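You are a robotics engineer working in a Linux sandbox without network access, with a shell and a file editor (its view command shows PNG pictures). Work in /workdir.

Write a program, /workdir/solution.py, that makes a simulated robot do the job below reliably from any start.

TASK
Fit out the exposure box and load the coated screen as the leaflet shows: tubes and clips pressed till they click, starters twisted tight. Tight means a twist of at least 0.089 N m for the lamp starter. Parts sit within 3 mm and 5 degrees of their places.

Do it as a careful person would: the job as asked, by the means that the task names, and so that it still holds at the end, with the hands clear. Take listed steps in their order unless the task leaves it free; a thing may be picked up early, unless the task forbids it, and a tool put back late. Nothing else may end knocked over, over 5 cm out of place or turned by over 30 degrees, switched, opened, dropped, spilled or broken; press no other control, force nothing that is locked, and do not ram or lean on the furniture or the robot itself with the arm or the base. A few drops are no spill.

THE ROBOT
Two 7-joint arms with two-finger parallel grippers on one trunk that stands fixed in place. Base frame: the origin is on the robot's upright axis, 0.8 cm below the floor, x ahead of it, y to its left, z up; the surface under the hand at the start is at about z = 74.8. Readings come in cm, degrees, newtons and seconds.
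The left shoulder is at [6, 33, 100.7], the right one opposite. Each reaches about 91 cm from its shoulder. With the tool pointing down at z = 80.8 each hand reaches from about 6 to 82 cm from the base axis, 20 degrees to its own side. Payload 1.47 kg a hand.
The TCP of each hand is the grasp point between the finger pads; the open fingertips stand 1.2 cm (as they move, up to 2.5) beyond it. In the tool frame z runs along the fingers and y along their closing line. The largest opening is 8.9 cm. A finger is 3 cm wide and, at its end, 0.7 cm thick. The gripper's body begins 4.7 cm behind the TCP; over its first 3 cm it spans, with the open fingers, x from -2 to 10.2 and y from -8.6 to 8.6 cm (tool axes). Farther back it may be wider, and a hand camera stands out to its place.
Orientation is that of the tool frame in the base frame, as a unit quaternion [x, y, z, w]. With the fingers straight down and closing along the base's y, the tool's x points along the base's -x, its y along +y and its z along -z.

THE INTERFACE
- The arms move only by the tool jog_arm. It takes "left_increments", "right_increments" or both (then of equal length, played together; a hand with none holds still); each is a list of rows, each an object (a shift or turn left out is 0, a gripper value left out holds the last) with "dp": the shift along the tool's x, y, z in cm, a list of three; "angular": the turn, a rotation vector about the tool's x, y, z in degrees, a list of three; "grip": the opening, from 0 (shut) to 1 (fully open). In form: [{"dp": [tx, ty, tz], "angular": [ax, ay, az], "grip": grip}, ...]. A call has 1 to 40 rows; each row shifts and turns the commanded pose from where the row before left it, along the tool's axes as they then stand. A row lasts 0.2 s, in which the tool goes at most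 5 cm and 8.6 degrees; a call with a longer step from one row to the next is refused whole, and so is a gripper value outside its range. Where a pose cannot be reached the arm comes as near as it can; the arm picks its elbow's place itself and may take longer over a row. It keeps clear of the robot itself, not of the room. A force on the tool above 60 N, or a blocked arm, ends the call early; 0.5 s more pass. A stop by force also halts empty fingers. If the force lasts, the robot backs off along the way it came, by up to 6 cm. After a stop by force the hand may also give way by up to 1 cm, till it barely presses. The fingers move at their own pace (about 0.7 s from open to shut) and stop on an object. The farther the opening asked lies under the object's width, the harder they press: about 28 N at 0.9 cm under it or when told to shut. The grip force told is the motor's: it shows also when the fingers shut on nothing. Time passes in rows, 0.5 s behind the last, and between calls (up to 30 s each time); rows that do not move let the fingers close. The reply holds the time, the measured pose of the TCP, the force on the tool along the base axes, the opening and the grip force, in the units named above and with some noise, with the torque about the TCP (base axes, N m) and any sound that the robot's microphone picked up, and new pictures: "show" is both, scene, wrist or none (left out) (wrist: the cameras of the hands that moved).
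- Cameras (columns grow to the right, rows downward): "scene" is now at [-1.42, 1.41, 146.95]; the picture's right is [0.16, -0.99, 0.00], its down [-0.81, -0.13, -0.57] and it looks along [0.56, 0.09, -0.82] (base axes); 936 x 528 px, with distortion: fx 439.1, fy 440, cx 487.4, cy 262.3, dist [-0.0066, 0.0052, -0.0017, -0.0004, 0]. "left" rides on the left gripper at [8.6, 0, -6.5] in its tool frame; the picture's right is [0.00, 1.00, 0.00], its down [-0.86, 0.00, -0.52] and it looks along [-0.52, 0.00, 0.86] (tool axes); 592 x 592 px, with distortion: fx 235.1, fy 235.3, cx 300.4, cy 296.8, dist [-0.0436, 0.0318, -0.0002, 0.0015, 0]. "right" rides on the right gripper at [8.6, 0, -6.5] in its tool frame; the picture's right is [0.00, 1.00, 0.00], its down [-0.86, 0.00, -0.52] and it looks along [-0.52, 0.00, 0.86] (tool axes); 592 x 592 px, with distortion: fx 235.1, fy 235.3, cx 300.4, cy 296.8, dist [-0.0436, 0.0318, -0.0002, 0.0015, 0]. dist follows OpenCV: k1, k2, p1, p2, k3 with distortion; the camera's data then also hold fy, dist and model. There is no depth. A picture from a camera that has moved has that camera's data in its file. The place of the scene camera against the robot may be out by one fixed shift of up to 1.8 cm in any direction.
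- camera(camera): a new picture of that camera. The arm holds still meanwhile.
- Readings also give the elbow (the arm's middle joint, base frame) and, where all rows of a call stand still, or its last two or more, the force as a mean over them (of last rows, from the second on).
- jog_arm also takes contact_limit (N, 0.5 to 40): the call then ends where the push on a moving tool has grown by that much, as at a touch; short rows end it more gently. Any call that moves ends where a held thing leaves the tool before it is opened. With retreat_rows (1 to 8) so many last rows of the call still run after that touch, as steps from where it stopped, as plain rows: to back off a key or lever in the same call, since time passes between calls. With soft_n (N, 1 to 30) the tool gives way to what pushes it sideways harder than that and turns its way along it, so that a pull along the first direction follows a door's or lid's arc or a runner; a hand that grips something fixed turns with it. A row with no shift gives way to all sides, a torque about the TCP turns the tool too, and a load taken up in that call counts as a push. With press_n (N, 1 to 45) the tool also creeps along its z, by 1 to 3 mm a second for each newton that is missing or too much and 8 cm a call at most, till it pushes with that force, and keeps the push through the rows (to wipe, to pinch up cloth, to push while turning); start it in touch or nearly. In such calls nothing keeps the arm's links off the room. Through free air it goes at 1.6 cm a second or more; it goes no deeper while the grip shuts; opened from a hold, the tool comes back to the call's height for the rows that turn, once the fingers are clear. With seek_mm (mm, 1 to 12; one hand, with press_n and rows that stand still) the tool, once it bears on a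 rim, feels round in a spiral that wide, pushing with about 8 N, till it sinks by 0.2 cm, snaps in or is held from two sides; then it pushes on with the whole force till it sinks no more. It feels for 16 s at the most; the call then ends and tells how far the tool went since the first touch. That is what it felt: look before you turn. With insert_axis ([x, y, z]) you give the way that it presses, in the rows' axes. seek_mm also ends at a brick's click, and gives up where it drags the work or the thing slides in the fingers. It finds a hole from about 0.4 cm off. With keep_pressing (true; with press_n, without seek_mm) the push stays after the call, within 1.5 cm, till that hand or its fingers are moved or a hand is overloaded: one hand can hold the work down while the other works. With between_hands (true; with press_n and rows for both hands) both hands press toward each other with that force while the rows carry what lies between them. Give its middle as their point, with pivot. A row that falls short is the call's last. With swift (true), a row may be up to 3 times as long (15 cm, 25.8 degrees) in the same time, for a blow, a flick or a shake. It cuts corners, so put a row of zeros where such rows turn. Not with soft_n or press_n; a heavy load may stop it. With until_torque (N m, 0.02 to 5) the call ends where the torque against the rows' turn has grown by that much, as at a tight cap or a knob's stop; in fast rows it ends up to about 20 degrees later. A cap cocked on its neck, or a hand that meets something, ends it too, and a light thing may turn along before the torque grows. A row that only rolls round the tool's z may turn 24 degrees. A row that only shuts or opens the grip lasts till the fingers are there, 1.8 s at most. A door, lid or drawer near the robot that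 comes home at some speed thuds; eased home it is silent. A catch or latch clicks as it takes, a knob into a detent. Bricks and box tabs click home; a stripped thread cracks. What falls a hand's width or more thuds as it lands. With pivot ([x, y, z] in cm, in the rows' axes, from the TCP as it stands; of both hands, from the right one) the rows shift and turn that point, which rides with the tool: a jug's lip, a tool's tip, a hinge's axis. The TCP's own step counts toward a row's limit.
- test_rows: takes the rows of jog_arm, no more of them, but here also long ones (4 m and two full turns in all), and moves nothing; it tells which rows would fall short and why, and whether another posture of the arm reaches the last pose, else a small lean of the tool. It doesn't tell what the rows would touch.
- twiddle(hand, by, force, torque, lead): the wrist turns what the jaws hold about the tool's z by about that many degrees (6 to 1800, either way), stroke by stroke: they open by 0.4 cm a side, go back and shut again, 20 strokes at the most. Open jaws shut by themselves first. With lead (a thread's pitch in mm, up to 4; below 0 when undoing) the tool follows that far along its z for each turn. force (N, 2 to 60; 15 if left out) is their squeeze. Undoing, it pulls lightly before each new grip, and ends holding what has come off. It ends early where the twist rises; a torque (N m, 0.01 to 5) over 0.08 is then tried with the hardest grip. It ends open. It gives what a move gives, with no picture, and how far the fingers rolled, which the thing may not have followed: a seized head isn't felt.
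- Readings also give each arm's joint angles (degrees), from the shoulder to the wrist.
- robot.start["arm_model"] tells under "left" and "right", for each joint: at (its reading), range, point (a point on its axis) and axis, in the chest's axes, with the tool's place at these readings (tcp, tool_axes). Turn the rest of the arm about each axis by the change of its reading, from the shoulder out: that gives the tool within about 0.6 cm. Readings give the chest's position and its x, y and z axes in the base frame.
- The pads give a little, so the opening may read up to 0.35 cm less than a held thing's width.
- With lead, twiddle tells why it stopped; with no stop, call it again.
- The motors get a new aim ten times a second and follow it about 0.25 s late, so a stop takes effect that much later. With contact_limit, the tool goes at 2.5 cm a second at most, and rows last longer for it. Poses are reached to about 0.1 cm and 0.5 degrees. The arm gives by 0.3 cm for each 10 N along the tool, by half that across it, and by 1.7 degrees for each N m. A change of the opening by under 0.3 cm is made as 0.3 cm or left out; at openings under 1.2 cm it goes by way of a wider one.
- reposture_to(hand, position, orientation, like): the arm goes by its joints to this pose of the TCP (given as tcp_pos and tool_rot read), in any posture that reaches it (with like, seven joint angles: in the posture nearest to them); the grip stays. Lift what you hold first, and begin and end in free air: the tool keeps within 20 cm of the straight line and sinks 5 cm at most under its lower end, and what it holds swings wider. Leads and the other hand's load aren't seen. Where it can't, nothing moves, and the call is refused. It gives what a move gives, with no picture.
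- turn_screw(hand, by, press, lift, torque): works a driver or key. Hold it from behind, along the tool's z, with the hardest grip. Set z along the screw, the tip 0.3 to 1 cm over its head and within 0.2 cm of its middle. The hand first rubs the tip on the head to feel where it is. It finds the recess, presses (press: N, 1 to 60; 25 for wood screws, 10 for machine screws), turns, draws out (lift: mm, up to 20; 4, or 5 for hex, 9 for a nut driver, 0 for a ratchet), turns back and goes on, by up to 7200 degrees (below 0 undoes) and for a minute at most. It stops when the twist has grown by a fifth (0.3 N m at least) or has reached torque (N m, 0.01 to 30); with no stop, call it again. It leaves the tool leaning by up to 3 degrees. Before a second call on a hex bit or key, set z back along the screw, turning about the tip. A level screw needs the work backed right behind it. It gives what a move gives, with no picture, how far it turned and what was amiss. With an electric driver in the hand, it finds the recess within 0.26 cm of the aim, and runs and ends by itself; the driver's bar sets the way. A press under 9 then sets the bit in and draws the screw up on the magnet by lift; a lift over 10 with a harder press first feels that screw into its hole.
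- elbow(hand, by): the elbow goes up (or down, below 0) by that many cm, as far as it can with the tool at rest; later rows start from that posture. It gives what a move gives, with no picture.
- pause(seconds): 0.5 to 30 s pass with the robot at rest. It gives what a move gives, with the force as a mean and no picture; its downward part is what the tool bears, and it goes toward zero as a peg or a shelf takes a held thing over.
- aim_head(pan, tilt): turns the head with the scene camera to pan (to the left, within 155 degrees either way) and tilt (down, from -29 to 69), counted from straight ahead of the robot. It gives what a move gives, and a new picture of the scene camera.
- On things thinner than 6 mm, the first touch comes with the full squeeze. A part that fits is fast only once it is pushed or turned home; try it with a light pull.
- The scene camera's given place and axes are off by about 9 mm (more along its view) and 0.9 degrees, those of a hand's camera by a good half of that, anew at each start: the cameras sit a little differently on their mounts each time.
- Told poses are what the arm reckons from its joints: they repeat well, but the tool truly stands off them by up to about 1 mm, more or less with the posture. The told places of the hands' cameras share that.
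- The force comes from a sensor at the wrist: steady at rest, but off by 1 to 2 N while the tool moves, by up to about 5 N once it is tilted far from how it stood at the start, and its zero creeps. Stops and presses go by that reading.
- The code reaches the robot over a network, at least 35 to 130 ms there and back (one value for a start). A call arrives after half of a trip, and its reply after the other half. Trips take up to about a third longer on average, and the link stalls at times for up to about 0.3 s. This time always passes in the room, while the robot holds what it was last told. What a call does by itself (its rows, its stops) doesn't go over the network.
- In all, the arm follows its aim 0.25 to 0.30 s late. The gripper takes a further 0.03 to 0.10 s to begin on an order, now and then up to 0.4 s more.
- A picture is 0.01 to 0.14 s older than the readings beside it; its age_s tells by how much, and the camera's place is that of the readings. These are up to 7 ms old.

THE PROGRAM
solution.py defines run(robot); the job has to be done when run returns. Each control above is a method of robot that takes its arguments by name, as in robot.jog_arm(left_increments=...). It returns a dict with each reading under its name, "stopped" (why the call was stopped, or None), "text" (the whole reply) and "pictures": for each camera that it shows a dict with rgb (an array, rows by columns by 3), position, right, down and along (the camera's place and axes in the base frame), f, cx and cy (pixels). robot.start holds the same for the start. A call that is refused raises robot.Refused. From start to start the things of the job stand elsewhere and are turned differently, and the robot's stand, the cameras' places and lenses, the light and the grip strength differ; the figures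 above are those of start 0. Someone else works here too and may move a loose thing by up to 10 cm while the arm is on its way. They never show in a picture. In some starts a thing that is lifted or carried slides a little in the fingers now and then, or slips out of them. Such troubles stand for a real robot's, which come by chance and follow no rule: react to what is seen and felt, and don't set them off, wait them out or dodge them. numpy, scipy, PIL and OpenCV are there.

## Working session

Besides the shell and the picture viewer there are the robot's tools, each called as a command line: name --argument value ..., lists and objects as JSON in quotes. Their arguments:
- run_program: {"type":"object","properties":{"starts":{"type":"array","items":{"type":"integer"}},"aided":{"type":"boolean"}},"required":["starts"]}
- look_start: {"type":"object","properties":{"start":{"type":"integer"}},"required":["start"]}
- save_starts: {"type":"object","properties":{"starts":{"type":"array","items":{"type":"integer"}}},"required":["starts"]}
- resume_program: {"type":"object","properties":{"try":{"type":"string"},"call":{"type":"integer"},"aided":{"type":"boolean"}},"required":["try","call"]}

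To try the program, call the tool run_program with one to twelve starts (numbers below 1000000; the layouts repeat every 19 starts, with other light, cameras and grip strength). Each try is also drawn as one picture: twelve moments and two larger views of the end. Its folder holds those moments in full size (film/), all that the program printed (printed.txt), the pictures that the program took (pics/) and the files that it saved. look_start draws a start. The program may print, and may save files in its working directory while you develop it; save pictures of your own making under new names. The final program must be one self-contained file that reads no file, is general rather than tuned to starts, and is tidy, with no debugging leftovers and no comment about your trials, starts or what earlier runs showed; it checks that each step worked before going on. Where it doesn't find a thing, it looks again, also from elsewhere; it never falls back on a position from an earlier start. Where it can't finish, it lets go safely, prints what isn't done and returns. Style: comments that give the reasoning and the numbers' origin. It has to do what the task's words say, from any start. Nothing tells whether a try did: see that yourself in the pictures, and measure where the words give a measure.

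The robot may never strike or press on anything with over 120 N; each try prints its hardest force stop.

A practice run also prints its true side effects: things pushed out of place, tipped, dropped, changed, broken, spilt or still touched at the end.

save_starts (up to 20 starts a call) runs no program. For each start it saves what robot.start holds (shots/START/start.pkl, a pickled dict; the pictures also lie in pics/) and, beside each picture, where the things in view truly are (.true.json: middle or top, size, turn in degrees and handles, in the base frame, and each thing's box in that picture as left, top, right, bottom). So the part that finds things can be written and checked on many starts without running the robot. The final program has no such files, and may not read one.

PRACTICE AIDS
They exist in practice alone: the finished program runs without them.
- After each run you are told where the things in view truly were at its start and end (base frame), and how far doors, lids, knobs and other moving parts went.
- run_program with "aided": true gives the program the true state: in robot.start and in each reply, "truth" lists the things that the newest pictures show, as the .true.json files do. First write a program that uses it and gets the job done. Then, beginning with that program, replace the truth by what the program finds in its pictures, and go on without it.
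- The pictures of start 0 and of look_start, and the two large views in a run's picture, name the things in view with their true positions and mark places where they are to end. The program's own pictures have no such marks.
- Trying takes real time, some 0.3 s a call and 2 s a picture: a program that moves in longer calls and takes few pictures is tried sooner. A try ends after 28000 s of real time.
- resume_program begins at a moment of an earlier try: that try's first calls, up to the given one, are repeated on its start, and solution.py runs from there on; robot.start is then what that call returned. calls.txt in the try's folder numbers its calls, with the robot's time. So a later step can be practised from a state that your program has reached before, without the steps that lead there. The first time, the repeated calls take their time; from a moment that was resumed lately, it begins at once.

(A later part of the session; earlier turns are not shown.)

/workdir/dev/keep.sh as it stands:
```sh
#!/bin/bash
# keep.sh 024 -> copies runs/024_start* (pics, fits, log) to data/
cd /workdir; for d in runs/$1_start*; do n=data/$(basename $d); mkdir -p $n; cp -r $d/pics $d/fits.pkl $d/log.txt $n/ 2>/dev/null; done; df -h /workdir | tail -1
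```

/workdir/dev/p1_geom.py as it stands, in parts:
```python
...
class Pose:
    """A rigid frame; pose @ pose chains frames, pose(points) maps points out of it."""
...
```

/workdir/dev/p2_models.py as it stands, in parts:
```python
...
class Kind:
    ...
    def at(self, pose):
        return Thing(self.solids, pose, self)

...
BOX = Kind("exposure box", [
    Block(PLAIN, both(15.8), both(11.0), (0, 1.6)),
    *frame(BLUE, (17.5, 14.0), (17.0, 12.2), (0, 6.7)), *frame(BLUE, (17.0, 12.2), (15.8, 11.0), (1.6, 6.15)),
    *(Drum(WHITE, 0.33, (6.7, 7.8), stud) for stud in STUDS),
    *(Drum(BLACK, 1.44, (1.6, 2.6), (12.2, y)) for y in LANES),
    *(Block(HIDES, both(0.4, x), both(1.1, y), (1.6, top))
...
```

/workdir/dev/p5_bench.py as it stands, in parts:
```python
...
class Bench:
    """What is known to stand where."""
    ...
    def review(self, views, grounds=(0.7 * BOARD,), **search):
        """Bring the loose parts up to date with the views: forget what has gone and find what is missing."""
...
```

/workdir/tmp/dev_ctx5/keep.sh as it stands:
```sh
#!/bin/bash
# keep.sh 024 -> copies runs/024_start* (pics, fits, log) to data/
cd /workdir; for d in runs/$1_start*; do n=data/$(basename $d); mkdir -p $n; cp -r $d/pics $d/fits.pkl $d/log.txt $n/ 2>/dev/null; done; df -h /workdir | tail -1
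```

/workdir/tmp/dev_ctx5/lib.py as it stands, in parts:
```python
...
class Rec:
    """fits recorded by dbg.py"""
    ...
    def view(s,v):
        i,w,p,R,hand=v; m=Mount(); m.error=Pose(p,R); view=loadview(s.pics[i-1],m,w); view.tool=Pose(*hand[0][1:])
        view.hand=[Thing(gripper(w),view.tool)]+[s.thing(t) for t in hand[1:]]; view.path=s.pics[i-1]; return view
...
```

run_program --starts '[44,46,47,48,49,50,51,52,53,54,59,61]' --aided true

```text
start 44: the program ran to its end; ended at 751 s after 424 calls; force stops 0; side effects: none; picture: runs/029_start44/film.png
truly, at the start (base frame, cm): exposure box middle [54.8, 21.5, 78.8], turned -93.0 degrees; acrylic pane middle [51.7, 62.2, 77.1], turned 85.0 degrees; coated screen middle [82.8, 67.4, 76.6], turned 57.0 degrees; pressure pad middle [77.9, -20.8, 78.3], turned -50.0 degrees; steel weight middle [62.0, -3.9, 78.7], turned 84.0 degrees; steel weight middle [61.2, -11.8, 78.7], turned 84.0 degrees; lamp tube middle [39.5, -12.2, 76.8], turned -96.0 degrees; lamp tube middle [44.1, -12.7, 76.8], turned -96.0 degrees; lamp tube middle [48.8, -13.1, 76.8], turned -96.0 degrees; lamp starter middle [55.9, -2.3, 77.3], turned 84.0 degrees; lamp starter middle [57.0, -6.6, 76.6], turned 79.0 degrees; lamp starter middle [56.5, -10.9, 76.6], turned 93.0 degrees; pane clip middle [54.6, -17.3, 76.5], turned 45.0 degrees; pane clip middle [47.1, -27.6, 76.4], turned -58.0 degrees; pane clip middle [60.8, -19.5, 76.5], turned 84.0 degrees; pane clip middle [57.4, -34.4, 75.9], turned -96.0 degrees
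truly, at the end (base frame, cm): exposure box middle [54.8, 21.4, 78.8], turned -93.0 degrees; acrylic pane middle [54.9, 21.3, 82.7], turned -94.0 degrees; coated screen middle [54.9, 21.3, 82.7], turned -94.0 degrees; pressure pad middle [55.0, 21.2, 84.6], turned 87.0 degrees; steel weight middle [54.5, 13.3, 87.9], turned 96.0 degrees; steel weight middle [55.5, 29.2, 87.9], turned 129.0 degrees; lamp tube middle [39.5, -12.2, 76.8], turned -96.0 degrees; lamp tube middle [44.1, -12.7, 76.8], turned -96.0 degrees; lamp tube middle [48.8, -13.1, 76.8], turned -96.0 degrees; lamp starter middle [55.9, -2.3, 77.3], turned 84.0 degrees; lamp starter middle [57.2, -6.6, 76.6], turned -9.0 degrees; lamp starter middle [56.7, -10.8, 76.6], turned 5.0 degrees; pane clip middle [54.6, -17.3, 76.5], turned 45.0 degrees; pane clip middle [47.1, -27.6, 76.4], turned -58.0 degrees; pane clip middle [60.8, -19.5, 76.5], turned 84.0 degrees; pane clip middle [57.4, -34.4, 75.9], turned -96.0 degrees
PANE 12.6 N squeeze 27.6 steepest 34
acrylic pane: something is in the hand's way
PANE 9.3 N squeeze 28.4 steepest 34
coated screen: the coated screen slipped out of the fingers
coated screen: the coated screen slipped out of the fingers
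steel weight: the steel weight slipped out of the fingers
Not fitted: 3 x lamp tube, 3 x lamp starter, 4 x pane clip
calls 424 pics 74 time 751 cpu 91

start 46: the program ran to its end; ended at 594 s after 333 calls; force stops 0; side effects: none; picture: runs/029_start46/film.png
truly, at the start (base frame, cm): exposure box middle [50.6, 17.7, 78.8], turned -92.0 degrees; acrylic pane middle [46.4, 55.2, 77.1], turned -93.0 degrees; coated screen middle [74.1, 55.6, 76.6], turned -62.0 degrees; pressure pad middle [76.6, -21.7, 78.1], turned -109.0 degrees; steel weight middle [63.7, -10.1, 78.7], turned 130.0 degrees; steel weight middle [58.5, -16.6, 78.7], turned 86.0 degrees; lamp tube middle [36.7, -17.4, 76.8], turned -94.0 degrees; lamp tube middle [41.4, -17.7, 76.8], turned -94.0 degrees; lamp tube middle [46.1, -18.1, 76.8], turned -94.0 degrees; lamp starter middle [41.9, -4.0, 76.6], turned 122.0 degrees; lamp starter middle [52.6, -12.5, 77.3], turned 86.0 degrees; lamp starter middle [52.1, -17.9, 77.3], turned 86.0 degrees; pane clip middle [51.7, -23.8, 76.5], turned 86.0 degrees; pane clip middle [51.3, -32.1, 76.5], turned -51.0 degrees; pane clip middle [63.3, -24.5, 76.5], turned 41.0 degrees; pane clip middle [57.4, -32.7, 76.5], turned 123.0 degrees
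truly, at the end (base frame, cm): exposure box middle [50.6, 17.6, 78.8], turned -92.0 degrees; acrylic pane middle [50.5, 17.6, 82.7], turned -92.0 degrees; coated screen middle [50.5, 17.7, 82.7], turned 88.0 degrees; pressure pad middle [50.6, 17.7, 84.6], turned -92.0 degrees; steel weight middle [50.5, 9.6, 87.9], turned 158.0 degrees; steel weight middle [50.9, 25.6, 87.9], turned 130.0 degrees; lamp tube middle [36.7, -17.4, 76.8], turned -94.0 degrees; lamp tube middle [41.4, -17.7, 76.8], turned -94.0 degrees; lamp tube middle [46.1, -18.1, 76.8], turned -94.0 degrees; lamp starter middle [41.8, -3.9, 76.6], turned 138.0 degrees; lamp starter middle [52.6, -12.5, 77.3], turned 86.0 degrees; lamp starter middle [52.1, -17.9, 77.3], turned 86.0 degrees; pane clip middle [51.7, -23.8, 76.5], turned 86.0 degrees; pane clip middle [51.3, -32.1, 76.5], turned -51.0 degrees; pane clip middle [63.3, -24.5, 76.5], turned 41.0 degrees; pane clip middle [57.4, -32.7, 76.5], turned 123.0 degrees
PANE 8.1 N squeeze 27.8 steepest 42
coated screen: the box is not where it was
Not fitted: 3 x lamp tube, 3 x lamp starter, 4 x pane clip
calls 333 pics 59 time 594 cpu 75

start 47: the program ran to its end; ended at 619 s after 344 calls; force stops 0; side effects: none; picture: runs/029_start47/film.png
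truly, at the start (base frame, cm): exposure box middle [49.8, 25.2, 77.3], turned -75.0 degrees; acrylic pane middle [34.3, 64.1, 75.5], turned -76.0 degrees; coated screen middle [60.9, 75.9, 75.1], turned -40.0 degrees; pressure pad middle [81.8, -3.1, 76.6], turned -23.0 degrees; steel weight middle [60.7, 2.3, 77.1], turned 101.0 degrees; steel weight middle [61.0, -4.2, 77.1], turned -170.0 degrees; lamp tube middle [41.4, -12.1, 75.3], turned -79.0 degrees; lamp tube middle [46.0, -11.2, 75.3], turned -79.0 degrees; lamp tube middle [50.6, -10.3, 75.3], turned -79.0 degrees; lamp starter middle [54.4, 2.1, 75.8], turned 101.0 degrees; lamp starter middle [53.0, -3.7, 75.1], turned 17.0 degrees; lamp starter middle [56.4, -8.5, 75.8], turned 101.0 degrees; pane clip middle [57.5, -14.3, 74.9], turned 101.0 degrees; pane clip middle [50.0, -25.6, 74.7], turned -155.0 degrees; pane clip middle [65.0, -12.3, 74.9], turned 34.0 degrees; pane clip middle [66.9, -27.8, 74.3], turned -44.0 degrees
truly, at the end (base frame, cm): exposure box middle [49.8, 25.2, 77.3], turned -75.0 degrees; acrylic pane middle [49.8, 25.2, 81.1], turned -75.0 degrees; coated screen middle [49.8, 25.1, 81.2], turned -75.0 degrees; pressure pad middle [49.7, 25.2, 83.0], turned -74.0 degrees; steel weight middle [51.9, 17.5, 86.4], turned 116.0 degrees; steel weight middle [47.7, 32.9, 86.4], turned -136.0 degrees; lamp tube middle [41.3, -12.1, 75.3], turned -79.0 degrees; lamp tube middle [46.0, -11.2, 75.3], turned -79.0 degrees; lamp tube middle [50.6, -10.3, 75.3], turned -79.0 degrees; lamp starter middle [54.4, 2.1, 75.8], turned 101.0 degrees; lamp starter middle [53.0, -3.5, 75.1], turned 96.0 degrees; lamp starter middle [56.4, -8.5, 75.8], turned 101.0 degrees; pane clip middle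 [57.5, -14.3, 74.9], turned 101.0 degrees; pane clip middle [50.0, -25.6, 74.7], turned -154.0 degrees; pane clip middle [65.0, -12.3, 74.9], turned 34.0 degrees; pane clip middle [66.9, -27.8, 74.3], turned -44.0 degrees
PANE 4.9 N squeeze 27.9 steepest 50
coated screen: the coated screen slipped out of the fingers
steel weight: the steel weight slipped out of the fingers
Not fitted: 3 x lamp tube, 3 x lamp starter, 4 x pane clip
calls 344 pics 62 time 619 cpu 83

start 48: the program did not end by itself; ended at 90 s after 33 calls; force stops 0; side effects: none; picture: runs/029_start48/film.png
truly, at the start (base frame, cm): exposure box middle [51.5, 25.8, 78.7], turned -83.0 degrees; acrylic pane middle [40.5, 65.7, 76.9], turned -87.0 degrees; coated screen middle [71.7, 68.6, 76.5], turned -169.0 degrees; pressure pad middle [72.7, -8.7, 78.2], turned -87.0 degrees; steel weight middle [62.2, 1.3, 78.5], turned 93.0 degrees; steel weight middle [62.6, -6.7, 78.5], turned 93.0 degrees; lamp tube middle [41.1, -10.3, 76.7], turned -87.0 degrees; lamp tube middle [45.8, -10.1, 76.7], turned -87.0 degrees; lamp tube middle [50.5, -9.9, 76.7], turned -87.0 degrees; lamp starter middle [58.4, 6.8, 75.9], turned -154.0 degrees; lamp starter middle [56.9, -3.8, 76.4], turned 101.0 degrees; lamp starter middle [56.5, -8.9, 77.2], turned 93.0 degrees; pane clip middle [57.2, -15.7, 76.3], turned -50.0 degrees; pane clip middle [60.2, -23.3, 76.3], turned 171.0 degrees; pane clip middle [63.3, -14.4, 76.3], turned 93.0 degrees; pane clip middle [71.4, -31.8, 75.7], turned 154.0 degrees
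truly, at the end (base frame, cm): exposure box middle [51.5, 25.8, 78.7], turned -83.0 degrees; acrylic pane middle [40.5, 65.7, 76.9], turned -87.0 degrees; coated screen middle [71.7, 68.6, 76.5], turned -169.0 degrees; pressure pad middle [72.7, -8.7, 78.2], turned -87.0 degrees; steel weight middle [62.2, 1.3, 78.5], turned 93.0 degrees; steel weight middle [62.6, -6.7, 78.5], turned 93.0 degrees; lamp tube middle [41.1, -10.3, 76.7], turned -87.0 degrees; lamp tube middle [45.8, -10.1, 76.7], turned -87.0 degrees; lamp tube middle [50.5, -9.9, 76.7], turned -87.0 degrees; lamp starter middle [58.4, 6.8, 75.9], turned -154.0 degrees; lamp starter middle [56.9, -3.8, 76.4], turned 101.0 degrees; lamp starter middle [56.5, -8.9, 77.2], turned 93.0 degrees; pane clip middle [57.2, -15.7, 76.3], turned -50.0 degrees; pane clip middle [60.2, -23.3, 76.3], turned 171.0 degrees; pane clip middle [63.3, -14.4, 76.3], turned 93.0 degrees; pane clip middle [71.4, -31.8, 75.7], turned 154.0 degrees

start 49: the program ran to its end; ended at 488 s after 290 calls; force stops 0; side effects: none; picture: runs/029_start49/film.png
truly, at the start (base frame, cm): exposure box middle [46.9, 26.7, 77.0], turned -76.0 degrees; acrylic pane middle [30.6, 61.9, 75.2], turned -75.0 degrees; coated screen middle [52.8, 67.8, 74.8], turned -75.0 degrees; pressure pad middle [79.0, -3.4, 76.4], turned -111.0 degrees; steel weight middle [58.9, 7.9, 76.8], turned -173.0 degrees; steel weight middle [61.8, -3.0, 76.8], turned 104.0 degrees; lamp tube middle [41.5, -10.9, 75.0], turned -76.0 degrees; lamp tube middle [46.0, -9.7, 75.0], turned -76.0 degrees; lamp tube middle [50.6, -8.5, 75.0], turned -76.0 degrees; lamp starter middle [53.5, 4.1, 75.5], turned 104.0 degrees;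 lamp starter middle [53.0, -2.0, 74.8], turned 22.0 degrees; lamp starter middle [56.2, -6.3, 75.5], turned 104.0 degrees; pane clip middle [66.3, -11.7, 74.6], turned -157.0 degrees; pane clip middle [47.7, -24.7, 74.4], turned 68.0 degrees; pane clip middle [60.2, -17.4, 74.6], turned 69.0 degrees; pane clip middle [67.7, -31.2, 74.0], turned -167.0 degrees
truly, at the end (base frame, cm): exposure box middle [46.9, 26.7, 77.0], turned -76.0 degrees; acrylic pane middle [46.9, 26.8, 80.8], turned 104.0 degrees; coated screen middle [46.8, 26.8, 80.9], turned -76.0 degrees; pressure pad middle [46.9, 26.7, 82.7], turned -75.0 degrees; steel weight middle [48.9, 18.9, 86.1], turned -144.0 degrees; steel weight middle [45.0, 34.5, 86.1], turned 134.0 degrees; lamp tube middle [41.5, -10.9, 75.0], turned -76.0 degrees; lamp tube middle [46.0, -9.7, 75.0], turned -76.0 degrees; lamp tube middle [50.6, -8.5, 75.0], turned -76.0 degrees; lamp starter middle [53.5, 4.1, 75.5], turned 104.0 degrees; lamp starter middle [52.9, -1.8, 74.8], turned 108.0 degrees; lamp starter middle [56.2, -6.3, 75.5], turned 104.0 degrees; pane clip middle [66.3, -11.7, 74.6], turned -157.0 degrees; pane clip middle [47.7, -24.7, 74.4], turned 68.0 degrees; pane clip middle [60.2, -17.4, 74.6], turned 69.0 degrees; pane clip middle [67.7, -31.2, 74.0], turned -167.0 degrees
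PANE 11.2 N squeeze 27.8 steepest 50
Not fitted: 3 x lamp tube, 3 x lamp starter, 4 x pane clip
calls 290 pics 50 time 488 cpu 74

start 50: the program ran to its end; ended at 749 s after 453 calls; force stops 0; side effects: none; picture: runs/029_start50/film.png
truly, at the start (base frame, cm): exposure box middle [55.0, 1.0, 78.5], turned 171.0 degrees; acrylic pane middle [51.3, 47.0, 76.7], turned -98.0 degrees; coated screen middle [82.5, 39.3, 76.3], turned 165.0 degrees; pressure pad middle [66.7, -39.1, 77.9], turned 65.0 degrees; steel weight middle [53.2, -19.8, 78.3], turned 80.0 degrees; steel weight middle [51.9, -27.7, 78.3], turned 80.0 degrees; lamp tube middle [30.1, -26.5, 76.5], turned -100.0 degrees; lamp tube middle [34.8, -27.3, 76.5], turned -100.0 degrees; lamp tube middle [39.4, -28.1, 76.5], turned -100.0 degrees; lamp starter middle [47.3, -17.8, 77.0], turned 80.0 degrees; lamp starter middle [46.4, -23.1, 77.0], turned 80.0 degrees; lamp starter middle [45.5, -28.4, 77.0], turned 80.0 degrees; pane clip middle [44.5, -34.2, 76.1], turned 80.0 degrees; pane clip middle [43.4, -40.4, 76.1], turned 80.0 degrees; pane clip middle [55.1, -35.0, 76.1], turned -80.0 degrees; pane clip middle [53.3, -44.4, 76.1], turned -15.0 degrees
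truly, at the end (base frame, cm): exposure box middle [55.0, 1.0, 78.5], turned 171.0 degrees; acrylic pane middle [55.1, 1.0, 82.3], turned -9.0 degrees; coated screen middle [55.1, 1.0, 82.4], turned 171.0 degrees; pressure pad middle [55.2, 1.0, 84.2], turned -9.0 degrees; steel weight middle [63.1, -0.3, 87.6], turned 101.0 degrees; steel weight middle [47.3, 2.3, 87.6], turned 117.0 degrees; lamp tube middle [30.1, -26.5, 76.5], turned -100.0 degrees; lamp tube middle [34.8, -27.3, 76.5], turned -100.0 degrees; lamp tube middle [39.4, -28.1, 76.5], turned -100.0 degrees; lamp starter middle [47.3, -17.8, 77.0], turned 80.0 degrees; lamp starter middle [46.4, -23.1, 77.0], turned 80.0 degrees; lamp starter middle [45.5, -28.4, 77.0], turned 80.0 degrees; pane clip middle [44.5, -34.2, 76.1], turned 80.0 degrees; pane clip middle [43.4, -40.4, 76.1], turned 80.0 degrees; pane clip middle [55.1, -35.0, 76.1], turned -80.0 degrees; pane clip middle [53.3, -44.4, 76.1], turned -15.0 degrees
PANE 4.1 N squeeze 28.2 steepest 50
steel weight: there is no free way for the arm
steel weight: the steel weight is not in its place
steel weight: the steel weight is not in its place
Not fitted: 3 x lamp tube, 3 x lamp starter, 4 x pane clip
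calls 453 pics 76 time 748 cpu 86

start 51: the program did not end by itself; ended at 89 s after 33 calls; force stops 0; side effects: none; picture: runs/029_start51/film.png
truly, at the start (base frame, cm): exposure box middle [62.2, 8.9, 77.0], turned -99.0 degrees; acrylic pane middle [55.5, 50.0, 75.2], turned -98.0 degrees; coated screen middle [81.3, 48.7, 74.8], turned 91.0 degrees; pressure pad middle [77.5, -33.5, 76.4], turned 51.0 degrees; steel weight middle [68.8, -14.3, 76.8], turned -22.0 degrees; steel weight middle [60.9, -24.2, 76.8], turned 83.0 degrees; lamp tube middle [39.2, -23.8, 75.0], turned -97.0 degrees; lamp tube middle [43.8, -24.4, 75.0], turned -97.0 degrees; lamp tube middle [48.5, -25.1, 75.0], turned -97.0 degrees; lamp starter middle [57.4, -36.9, 74.7], turned 120.0 degrees; lamp starter middle [55.3, -19.8, 75.5], turned 83.0 degrees; lamp starter middle [55.9, -24.7, 74.7], turned 105.0 degrees; pane clip middle [53.8, -31.0, 74.6], turned 83.0 degrees; pane clip middle [47.0, -38.9, 74.6], turned -16.0 degrees; pane clip middle [60.2, -31.8, 74.6], turned 83.0 degrees; pane clip middle [60.7, -46.9, 74.0], turned 74.0 degrees
truly, at the end (base frame, cm): exposure box middle [62.2, 8.9, 77.0], turned -99.0 degrees; acrylic pane middle [55.5, 50.0, 75.2], turned -98.0 degrees; coated screen middle [81.3, 48.7, 74.8], turned 91.0 degrees; pressure pad middle [77.5, -33.5, 76.4], turned 51.0 degrees; steel weight middle [68.8, -14.3, 76.8], turned -22.0 degrees; steel weight middle [60.9, -24.2, 76.8], turned 83.0 degrees; lamp tube middle [39.2, -23.8, 75.0], turned -97.0 degrees; lamp tube middle [43.8, -24.4, 75.0], turned -97.0 degrees; lamp tube middle [48.5, -25.1, 75.0], turned -97.0 degrees; lamp starter middle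 [57.4, -36.9, 74.7], turned 120.0 degrees; lamp starter middle [55.3, -19.8, 75.5], turned 83.0 degrees; lamp starter middle [55.9, -24.7, 74.7], turned 105.0 degrees; pane clip middle [53.8, -31.0, 74.6], turned 83.0 degrees; pane clip middle [47.0, -38.9, 74.6], turned -16.0 degrees; pane clip middle [60.2, -31.8, 74.6], turned 83.0 degrees; pane clip middle [60.7, -46.9, 74.0], turned 74.0 degrees

start 52: the program did not end by itself; ended at 92 s after 34 calls; force stops 0; side effects: none; picture: runs/029_start52/film.png
truly, at the start (base frame, cm): exposure box middle [57.6, 32.6, 78.4], turned -84.0 degrees; acrylic pane middle [44.7, 72.0, 76.6], turned -87.0 degrees; coated screen middle [75.4, 78.4, 76.2], turned -13.0 degrees; pressure pad middle [83.9, 0.1, 77.8], turned 180.0 degrees; steel weight middle [65.3, 8.8, 78.2], turned 94.0 degrees; steel weight middle [65.8, 0.8, 78.2], turned 94.0 degrees; lamp tube middle [44.4, -3.1, 76.4], turned -86.0 degrees; lamp tube middle [49.1, -2.8, 76.4], turned -86.0 degrees; lamp tube middle [53.8, -2.5, 76.4], turned -86.0 degrees; lamp starter middle [59.1, 9.4, 76.9], turned 94.0 degrees; lamp starter middle [59.4, 4.0, 76.9], turned 94.0 degrees; lamp starter middle [59.7, -1.4, 76.9], turned 94.0 degrees; pane clip middle [60.1, -7.3, 76.0], turned 94.0 degrees; pane clip middle [57.6, -17.0, 75.9], turned 151.0 degrees; pane clip middle [66.6, -6.9, 76.0], turned 94.0 degrees; pane clip middle [68.2, -12.3, 76.0], turned 151.0 degrees
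truly, at the end (base frame, cm): exposure box middle [57.6, 32.6, 78.4], turned -84.0 degrees; acrylic pane middle [44.7, 72.0, 76.6], turned -87.0 degrees; coated screen middle [75.4, 78.4, 76.2], turned -13.0 degrees; pressure pad middle [83.9, 0.1, 77.8], turned 180.0 degrees; steel weight middle [65.3, 8.8, 78.2], turned 94.0 degrees; steel weight middle [65.8, 0.8, 78.2], turned 94.0 degrees; lamp tube middle [44.4, -3.1, 76.4], turned -86.0 degrees; lamp tube middle [49.1, -2.8, 76.4], turned -86.0 degrees; lamp tube middle [53.8, -2.5, 76.4], turned -86.0 degrees; lamp starter middle [59.1, 9.4, 76.9], turned 94.0 degrees; lamp starter middle [59.4, 4.0, 76.9], turned 94.0 degrees; lamp starter middle [59.7, -1.4, 76.9], turned 94.0 degrees; pane clip middle [60.1, -7.3, 76.0], turned 94.0 degrees; pane clip middle [57.6, -17.0, 75.9], turned 151.0 degrees; pane clip middle [66.6, -6.9, 76.0], turned 94.0 degrees; pane clip middle [68.2, -12.3, 76.0], turned 151.0 degrees

start 53: the program ran to its end; ended at 1421 s after 581 calls; force stops 0; side effects: none; picture: runs/029_start53/film.png
truly, at the start (base frame, cm): exposure box middle [59.1, 12.1, 77.1], turned -3.0 degrees; acrylic pane middle [50.8, 54.1, 75.3], turned 93.0 degrees; coated screen middle [73.9, 45.9, 74.9], turned -91.0 degrees; pressure pad middle [77.1, -30.0, 76.5], turned -93.0 degrees; steel weight middle [66.1, -9.0, 76.7], turned -130.0 degrees; steel weight middle [61.3, -22.2, 76.9], turned 88.0 degrees; lamp tube middle [39.5, -23.9, 75.1], turned -92.0 degrees; lamp tube middle [44.2, -24.1, 75.1], turned -92.0 degrees; lamp tube middle [48.9, -24.3, 75.1], turned -92.0 degrees; lamp starter middle [59.9, -30.2, 74.8], turned 80.0 degrees; lamp starter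 middle [55.2, -18.4, 75.6], turned 88.0 degrees; lamp starter middle [55.7, -25.4, 74.8], turned 81.0 degrees; pane clip middle [54.8, -29.7, 74.7], turned 88.0 degrees; pane clip middle [54.5, -36.0, 74.7], turned 88.0 degrees; pane clip middle [65.9, -33.1, 74.7], turned 9.0 degrees; pane clip middle [67.4, -42.2, 74.1], turned 24.0 degrees
truly, at the end (base frame, cm): exposure box middle [59.2, 12.1, 77.1], turned -3.0 degrees; acrylic pane middle [59.3, 12.1, 80.9], turned 177.0 degrees; coated screen middle [59.4, 12.2, 81.0], turned 177.0 degrees; pressure pad middle [59.5, 12.4, 82.8], turned -3.0 degrees; steel weight middle [66.6, -5.5, 76.7], turned -139.0 degrees; steel weight middle [51.5, 12.7, 86.2], turned 114.0 degrees; lamp tube middle [39.5, -23.9, 75.1], turned -92.0 degrees; lamp tube middle [44.2, -24.1, 75.1], turned -92.0 degrees; lamp tube middle [48.9, -24.3, 75.1], turned -92.0 degrees; lamp starter middle [59.9, -30.2, 74.9], turned 80.0 degrees; lamp starter middle [55.2, -18.4, 75.6], turned 88.0 degrees; lamp starter middle [55.7, -25.4, 74.9], turned 81.0 degrees; pane clip middle [54.8, -29.7, 74.7], turned 88.0 degrees; pane clip middle [54.5, -36.0, 74.7], turned 88.0 degrees; pane clip middle [65.9, -33.1, 74.7], turned 9.0 degrees; pane clip middle [67.4, -42.2, 74.1], turned 24.0 degrees
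PANE 3.1 N squeeze 27.4 steepest 42
steel weight: the steel weight slipped out of the fingers
steel weight: no steel weight is to be seen
steel weight: no steel weight is to be seen
steel weight: no steel weight is to be seen
steel weight: no steel weight is to be seen
steel weight: no steel weight is to be seen
steel weight: no steel weight is to be seen
steel weight: no steel weight is to be seen
steel weight: no steel weight is to be seen
Stopped: cannot fit every steel weight.
Not fitted: 3 x lamp tube, 3 x lamp starter, 4 x pane clip, 1 x steel weight
calls 581 pics 179 time 1421 cpu 222

start 54: the program ran to its end; ended at 602 s after 326 calls; force stops 0; side effects: none; picture: runs/029_start54/film.png
truly, at the start (base frame, cm): exposure box middle [46.4, 29.3, 77.5], turned -3.0 degrees; acrylic pane middle [36.9, 66.5, 75.7], turned -86.0 degrees; coated screen middle [59.9, 68.3, 75.3], turned -86.0 degrees; pressure pad middle [74.7, -4.9, 76.9], turned 55.0 degrees; steel weight middle [57.2, 9.7, 77.0], turned 89.0 degrees; steel weight middle [58.2, -1.5, 77.3], turned -178.0 degrees; lamp tube middle [35.7, -8.1, 75.4], turned -84.0 degrees; lamp tube middle [40.3, -7.7, 75.4], turned -84.0 degrees; lamp tube middle [45.0, -7.2, 75.4], turned -84.0 degrees; lamp starter middle [49.9, 4.8, 76.0], turned 96.0 degrees; lamp starter middle [50.4, -0.6, 76.0], turned 96.0 degrees; lamp starter middle [51.0, -6.0, 76.0], turned 96.0 degrees; pane clip middle [51.5, -11.8, 75.1], turned 96.0 degrees; pane clip middle [56.6, -19.2, 75.1], turned -169.0 degrees; pane clip middle [58.0, -11.2, 75.1], turned 96.0 degrees; pane clip middle [62.4, -27.6, 74.5], turned -100.0 degrees
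truly, at the end (base frame, cm): exposure box middle [46.5, 29.3, 77.5], turned -3.0 degrees; acrylic pane middle [46.5, 29.3, 81.3], turned 177.0 degrees; coated screen middle [46.4, 29.3, 81.4], turned -3.0 degrees; pressure pad middle [46.4, 29.1, 83.2], turned -3.0 degrees; steel weight middle [38.4, 29.4, 86.6], turned 113.0 degrees; steel weight middle [54.5, 28.6, 86.6], turned -151.0 degrees; lamp tube middle [35.7, -8.1, 75.4], turned -84.0 degrees; lamp tube middle [40.3, -7.7, 75.4], turned -84.0 degrees; lamp tube middle [45.0, -7.2, 75.4], turned -84.0 degrees; lamp starter middle [49.9, 4.8, 76.0], turned 96.0 degrees; lamp starter middle [50.4, -0.6, 76.0], turned 96.0 degrees; lamp starter middle [51.0, -6.0, 76.0], turned 96.0 degrees; pane clip middle [51.5, -11.8, 75.1], turned 96.0 degrees; pane clip middle [56.6, -19.2, 75.1], turned -169.0 degrees; pane clip middle [58.0, -11.2, 75.1], turned 96.0 degrees; pane clip middle [62.4, -27.6, 74.5], turned -100.0 degrees
PANE 4.9 N squeeze 28.1 steepest 50
pressure pad: the box is not where it was
Not fitted: 3 x lamp tube, 3 x lamp starter, 4 x pane clip
calls 326 pics 58 time 602 cpu 76

start 59: the program ran to its end; ended at 1034 s after 528 calls; force stops 0; side effects: none; picture: runs/029_start59/film.png
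truly, at the start (base frame, cm): exposure box middle [63.0, 26.4, 78.7], turned 170.0 degrees; acrylic pane middle [64.7, 69.6, 77.0], turned -104.0 degrees; coated screen middle [87.1, 64.1, 76.5], turned -104.0 degrees; pressure pad middle [73.3, -9.6, 78.2], turned -101.0 degrees; steel weight middle [65.6, 2.7, 78.6], turned 79.0 degrees; steel weight middle [64.0, -5.2, 78.6], turned 79.0 degrees; lamp tube middle [42.3, -3.4, 76.7], turned -101.0 degrees; lamp tube middle [46.9, -4.3, 76.7], turned -101.0 degrees; lamp tube middle [51.5, -5.2, 76.7], turned -101.0 degrees; lamp starter middle [49.5, 8.8, 76.5], turned -4.0 degrees; lamp starter middle [58.6, -0.4, 77.2], turned 79.0 degrees; lamp starter middle [55.6, -6.1, 76.5], turned 31.0 degrees; pane clip middle [56.9, -12.2, 76.4], turned -115.0 degrees; pane clip middle [43.9, -18.5, 76.2], turned -161.0 degrees; pane clip middle [62.8, -12.8, 76.4], turned 79.0 degrees; pane clip middle [63.3, -30.6, 75.8], turned -53.0 degrees
truly, at the end (base frame, cm): exposure box middle [62.7, 23.6, 78.7], turned 167.0 degrees; acrylic pane middle [62.8, 23.5, 82.6], turned -13.0 degrees; coated screen middle [62.8, 23.4, 82.6], turned 167.0 degrees; pressure pad middle [62.8, 23.3, 84.5], turned -12.0 degrees; steel weight middle [70.7, 21.5, 87.8], turned 97.0 degrees; steel weight middle [55.0, 24.9, 87.8], turned 99.0 degrees; lamp tube middle [42.3, -3.4, 76.7], turned -101.0 degrees; lamp tube middle [46.9, -4.3, 76.7], turned -101.0 degrees; lamp tube middle [51.5, -5.2, 76.7], turned -101.0 degrees; lamp starter middle [49.5, 8.8, 76.5], turned -1.0 degrees; lamp starter middle [58.6, -0.4, 77.2], turned 79.0 degrees; lamp starter middle [55.6, -6.1, 76.5], turned 31.0 degrees; pane clip middle [56.9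, -12.2, 76.4], turned -115.0 degrees; pane clip middle [43.9, -18.5, 76.2], turned -161.0 degrees; pane clip middle [62.8, -12.8, 76.4], turned 79.0 degrees; pane clip middle [63.3, -30.6, 75.8], turned -53.0 degrees
PANE 8.2 N squeeze 27.8 steepest 12
acrylic pane: the acrylic pane slipped out of the fingers
PANE 6.1 N squeeze 27.9 steepest 12
acrylic pane: the acrylic pane slipped out of the fingers
PANE 8.5 N squeeze 28.1 steepest 12
acrylic pane: the box is not where it was
PANE 9.2 N squeeze 27.7 steepest 50
acrylic pane: the box is not where it was
PANE 9.8 N squeeze 27.5 steepest 50
acrylic pane: something is in the hand's way
PANE 8.4 N squeeze 28.2 steepest 0
pressure pad: the pressure pad slipped out of the fingers
Not fitted: 3 x lamp tube, 3 x lamp starter, 4 x pane clip
calls 528 pics 106 time 1034 cpu 124

start 61: the program ran to its end; ended at 661 s after 388 calls; force stops 0; side effects: none; picture: runs/029_start61/film.png
truly, at the start (base frame, cm): exposure box middle [62.3, -2.3, 78.7], turned -12.0 degrees; acrylic pane middle [62.4, 35.8, 76.9], turned -99.0 degrees; coated screen middle [85.1, 32.1, 76.5], turned -99.0 degrees; pressure pad middle [71.5, -41.7, 78.2], turned -130.0 degrees; steel weight middle [61.3, -27.5, 78.5], turned 76.0 degrees; steel weight middle [59.3, -35.3, 78.5], turned 76.0 degrees; lamp tube middle [37.7, -32.5, 76.7], turned -104.0 degrees; lamp tube middle [42.3, -33.6, 76.7], turned -104.0 degrees; lamp tube middle [46.9, -34.7, 76.7], turned -104.0 degrees; lamp starter middle [55.5, -21.2, 76.2], turned 76.0 degrees; lamp starter middle [54.2, -30.3, 77.2], turned 76.0 degrees; lamp starter middle [52.9, -35.5, 77.2], turned 76.0 degrees; pane clip middle [41.7, -18.6, 76.2], turned -63.0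 degrees; pane clip middle [51.9, -48.7, 76.3], turned -94.0 degrees; pane clip middle [57.8, -42.8, 76.3], turned 76.0 degrees; pane clip middle [58.5, -60.7, 75.7], turned 40.0 degrees
truly, at the end (base frame, cm): exposure box middle [62.3, -2.3, 78.7], turned -12.0 degrees; acrylic pane middle [62.3, -2.2, 82.5], turned -12.0 degrees; coated screen middle [62.4, -2.2, 82.6], turned 168.0 degrees; pressure pad middle [62.4, -2.2, 84.4], turned 168.0 degrees; steel weight middle [70.3, -3.9, 87.8], turned 47.0 degrees; steel weight middle [54.5, -0.6, 87.8], turned 112.0 degrees; lamp tube middle [37.7, -32.5, 76.7], turned -104.0 degrees; lamp tube middle [42.3, -33.6, 76.7], turned -104.0 degrees; lamp tube middle [46.9, -34.7, 76.7], turned -104.0 degrees; lamp starter middle [55.7, -21.2, 76.2], turned 43.0 degrees; lamp starter middle [54.2, -30.3, 77.2], turned 76.0 degrees; lamp starter middle [52.9, -35.5, 77.2], turned 76.0 degrees; pane clip middle [41.7, -18.6, 76.2], turned -63.0 degrees; pane clip middle [51.9, -48.7, 76.3], turned -94.0 degrees; pane clip middle [57.8, -42.8, 76.3], turned 76.0 degrees; pane clip middle [58.5, -60.7, 75.7], turned 40.0 degrees
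PANE 4.1 N squeeze 28.0 steepest 24
steel weight: the steel weight is not in its place
steel weight: the steel weight is not in its place
Not fitted: 3 x lamp tube, 3 x lamp starter, 4 x pane clip
calls 388 pics 68 time 661 cpu 83
```

```bash
cd /workdir; dev/keep.sh 029; free -m; cat /sys/fs/cgroup/memory.max /sys/fs/cgroup/memory.events 2>/dev/null; for s in 48 51 52; do cat runs/029_start$s/printed.txt; tail -n 2 runs/029_start$s/log.txt | cut -c1-150; done; for s in 44 46 47 49 50 53 54 59 61; do echo -n "$s: "; grep -o "True WEIGHT.*" data/029_start$s/log.txt | awk '{printf "%s %s w%s | ", $4,$5,$9}'; echo; done; grep -B4 "slipped" data/029_start{44,47,53}/log.txt | cut -c15-190
```

```text
/dev/vda        252G  6.4G   75G   8% /
               total        used        free      shared  buff/cache   available
Mem:            3984         349        2625          13        1244        3635
Swap:              0           0           0
[33 90 p15]    fit pane clip 8 step [ 0.    0.01 -0.    0.   -0.    0.  ] share 0.70 err [0.11 0.02 0.04]
[33 90 p15]    find steel weight 2 [0.73 0.67 0.22 0.2  0.16 0.12 0.09]
[33 89 p15]    fit acrylic pane 4 step [-0.01 -0.02  0.02  0.07  0.22  0.05] share 0.94 err [-0.12  0.07  0.03]
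[33 89 p15]    fit acrylic pane 4 step [-0.   -0.   -0.   -0.    0.   -0.01] share 0.94 err [-0.12  0.07  0.03]
[34 92 p15]    fit pane clip 7 step [ 0.01  0.    0.    0.12 -0.85 -0.  ] share 0.88 err [ 0.1   0.12 -0.01]
[34 92 p15]    fit pane clip 7 step [  0.17   0.01  -0.    -0.72 -16.06   0.23] share 0.88 err [0.11 0.14 0.01]
44: pane 10.8 w1.29 | pane 9.7 w1.20 | screen 2.8 w2.49 | screen 3.3 w2.49 | pad 0.8 w1.60 | weight 5.1 w2.35 | weight 5.4 w2.35 | weight 4.9 w2.35 | 
46: pane 7.5 w1.20 | screen 3.9 w2.52 | screen 4.4 w2.48 | pad 1.8 w1.60 | weight 5.0 w2.36 | weight 4.8 w2.36 | 
47: pane 3.8 w1.20 | screen 3.7 w2.49 | pad 1.8 w1.60 | weight 4.7 w2.35 | weight 5.3 w2.35 | weight 5.0 w2.35 | 
49: pane 13.0 w1.20 | screen 1.0 w2.53 | pad 1.1 w1.61 | weight 5.0 w2.37 | weight 5.4 w2.37 | 
50: pane 4.6 w1.20 | screen 1.1 w2.52 | pad 2.0 w1.60 | weight 5.3 w2.36 | weight 5.2 w2.36 | weight 5.2 w2.36 | weight 5.3 w2.36 | weight 5.1 w2.36 | 
53: pane 3.7 w1.22 | screen 4.2 w2.51 | pad 1.7 w5.02 | weight 4.8 w2.36 | weight 5.6 w2.36 | 
54: pane 5.4 w1.20 | screen 2.0 w2.48 | pad 0.9 w1.60 | pad 1.0 w1.60 | weight 5.7 w2.35 | weight 5.2 w2.35 | 
59: pane 8.7 w1.36 | pane 8.2 w1.77 | pane 8.4 w1.57 | pane 8.0 w1.19 | pane 9.0 w1.25 | pane 7.5 w1.59 | screen 3.6 w2.52 | pad 1.6 w4.99 | weight 5.3 w2.35 | weight 5.5 w2.35 | 
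61: pane 4.2 w1.21 | screen 3.4 w2.49 | pad 2.4 w1.61 | weight 4.8 w2.35 | weight 5.0 w2.35 | weight 5.3 w2.35 | weight 4.8 w2.35 | 
44/log.txt-[158 307 p32]   fit coated screen 2 step [ 0.   -0.02  0.06  0.    0.    0.01] share 0.62 err [-0.01 -0.16  0.02]
44/log.txt-[166 315 p32]   close_on left coated screen@[82.79 67.24 75.52] 
44/log.txt-[167 316 p32]    => w 2.49 F [-0.7  0.2  1.9] j [-23.  59.   3.  59.  12.  54. -61.]
44/log.txt-[168 318 p32]   STOPPED jog_arm  the held thing left the tool; the commanded pose is now the measured 
44/log.txt:[168 318 p32]   TROUBLE the coated screen slipped out of the fingers

44/log.txt-[191 370 p38]   in hand coated screen step [-0.01  0.01  0.01] [-0.5 -0.4  0. ] share 0.53 was err [ 0.03 -0.14  0.03] now err [ 0.04 -0.17 -0.08]
44/log.txt-[191 370 p38]   => True WEIGHT coated screen 2.8 squeeze 28 w 2.49
44/log.txt-[191 370 p38]  place opt(left c2.6 lean15 op4.1 [54.89 21.27 81.57]) P[0.  0.  0.5]
44/log.txt-[192 372 p38]   STOPPED jog_arm  the held thing left the tool; the commanded pose is now the measured 
44/log.txt:[192 372 p38]   TROUBLE the coated screen slipped out of the fingers

44/log.txt-[358 625 p62]    => w 2.35 F [-0.7  -0.31 -0.29] j [ 27.  49.  17.  73. -16.  48.   2.]
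44/log.txt-[359 627 p62]   => True WEIGHT steel weight 5.4 squeeze 28 w 2.35
44/log.txt-[359 627 p62]  place opt(left c1.0 lean12 op4.0 [55.37 29.2  84.73]) P[-8.  0.  3.]
44/log.txt-[360 628 p62]   STOPPED jog_arm  the held thing left the tool; the commanded pose is now the measured 
44/log.txt:[360 628 p62]   TROUBLE the steel weight slipped out of the fingers

47/log.txt-[87 210 p24]   fit coated screen 2 step [-0.02 -0.01 -0.05 -0.   -0.   -0.11] share 0.82 err [-0.07 -0.02 -0.05]
47/log.txt-[95 219 p24]   close_on left coated screen@[60.83 75.88 73.95] 
47/log.txt-[96 220 p24]    => w 2.52 F [0.4 0.3 0.2] j [-43.  56. -10.  66.   9.  59.  -4.]
47/log.txt-[97 221 p24]   STOPPED jog_arm  the held thing left the tool; the commanded pose is now the measured 
47/log.txt:[97 221 p24]   TROUBLE the coated screen slipped out of the fingers

47/log.txt-[231 427 p44]    => w 2.35 F [-1.3   0.6   0.39] j [-127.  -52.  151.   72.   25.   62.   -9.]
47/log.txt-[232 429 p44]   => True WEIGHT steel weight 4.7 squeeze 28 w 2.35
47/log.txt-[232 429 p44]  place opt(left c0.0 lean0 op4.0 [47.51 32.92 83.29]) P[8. 0. 3.]
47/log.txt-[233 430 p44]   STOPPED jog_arm  the held thing left the tool; the commanded pose is now the measured 
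47/log.txt:[233 430 p44]   TROUBLE the steel weight slipped out of the fingers

53/log.txt-[245 420 p43]    => w 2.36 F [-0.41 -0.9   0.2 ] j [42. 54. -9. 67. -2. 47. 72.]
53/log.txt-[246 422 p43]   => True WEIGHT steel weight 5.6 squeeze 28 w 2.36
53/log.txt-[246 422 p43]  place opt(left c1.0 lean12 op4.0 [67.51 11.83 83.06]) P[-8.  0.  3.]
53/log.txt-[247 423 p43]   STOPPED jog_arm  the held thing left the tool; the commanded pose is now the measured 
53/log.txt:[247 423 p43]   TROUBLE the steel weight slipped out of the fingers
```

```bash
cd /workdir && dmesg 2>/dev/null | grep -i -E "oom|killed" | tail -3 | cut -c1-220; export OMP_NUM_THREADS=1; cat > /tmp/t2.py <<'E'
import sys,resource,time; sys.path.insert(0,'/workdir/dev')
from lib import *
def mem(t): print(t, resource.getrusage(0).ru_maxrss//1024,'MB', '%.0fs'%time.process_time())
mem('import')
R=Rec('029_start46'); f=[f for f in R.fits if f['who']=='calibrate']; V=[]
seen={}
for g in R.fits:
    for v in g['views']:
        if v[0]<=15: seen[v[0]]=v
V=[R.view(v) for v in seen.values()]; mem('%d views'%len(V))
B=Bench(); B.box=BOX.at(Pose(*f[-1]['result'][:2])); B.review(V); mem('review'); print(len(B.loose), V[0].light.dtype, {k:m.dtype for k,m in V[0].maps.items()})
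E
python3 /tmp/t2.py; grep -h -c "slipped" data/02[456]_start*/log.txt | tr '\n' ' '; grep -B3 "TROUBLE the box\|TROUBLE something\|TROUBLE there" data/029_start{44,46,50,54}/log.txt | cut -c15-190
```

```text
import 79 MB 1s
14 views 277 MB 1s
review 443 MB 19s
15 float32 {np.int64(3): dtype('float32'), np.int64(6): dtype('float32'), np.int64(8): dtype('float32'), np.int64(9): dtype('float32'), np.int64(2): dtype('float32'), np.int64(7): dtype('float32'), np.int64(10): dtype('float32'), np.int64(5): dtype('float32')}
0 0 0 0 0 0 0 0 0 0 0 0 0 1 0 0 0 0 2 0 44/log.txt-[67 176 p20]     => 0.68 F [-1.13 -0.1  15.23] click False
44/log.txt-[80 192 p20]    => False off [ 0.05 -0.04  0.66] F [ 2.37 -4.3  11.43] M [ 0.3   0.21 -0.09] 
44/log.txt-[81 194 p20]   STOPPED jog_arm  the force on the tool changed by as much as was asked; the commanded 
44/log.txt:[82 194 p20]   TROUBLE something is in the hand's way

46/log.txt-[102 200 p25]  place opt(left c1.4 lean0 op4.1 [50.6  17.63 81.59]) P[0.  0.  0.5]
46/log.txt-[104 209 p26]   in hand coated screen step [-0.01 -0.02 -0.01] [-0.1 -0.8 -0.2] share 0.71 was err [-0.01 -0.02  0.07] now err [0.01 0.01 0.07]
46/log.txt-[104 209 p26]   fit exposure box 1 step [-0.07 -0.01 -0.03  0.   -0.    0.06] share 0.41 err [-0.04  0.06 -0.04]
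46/log.txt:[104 209 p26]   TROUBLE the box is not where it was

50/log.txt-[258 442 p45]     => -0.05 F [ 0.08 -0.83  7.7 ] click False
50/log.txt-[271 458 p45]    => True off [ 0.08 -0.1  -0.12] F [-0.9   0.27  5.8 ] M [0.11 0.13 0.04] 
50/log.txt-[275 463 p45]   check_laid right steel weight@[62.85 -0.27 84.52] P[-8. -0.  3.]
50/log.txt:[276 464 p46]    TROUBLE there is no free way for the arm

54/log.txt-[151 295 p31]  place opt(right c3.5 lean28 op3.2 [46.33 29.27 80.38]) P[0.   0.   0.17]
54/log.txt-[153 300 p32]   in hand pressure pad step [-0.    0.01  0.01] [-0.2  0.1  0.1] share 0.82 was err [ 0.02 -0.09 -0.03] now err [ 0.03 -0.11 -0.04]
54/log.txt-[153 300 p32]   fit exposure box 1 step [ 0.04 -0.2  -0.02  0.   -0.   -0.12] share 0.45 err [-0.02 -0.22 -0.11]
54/log.txt:[153 300 p32]   TROUBLE the box is not where it was
```

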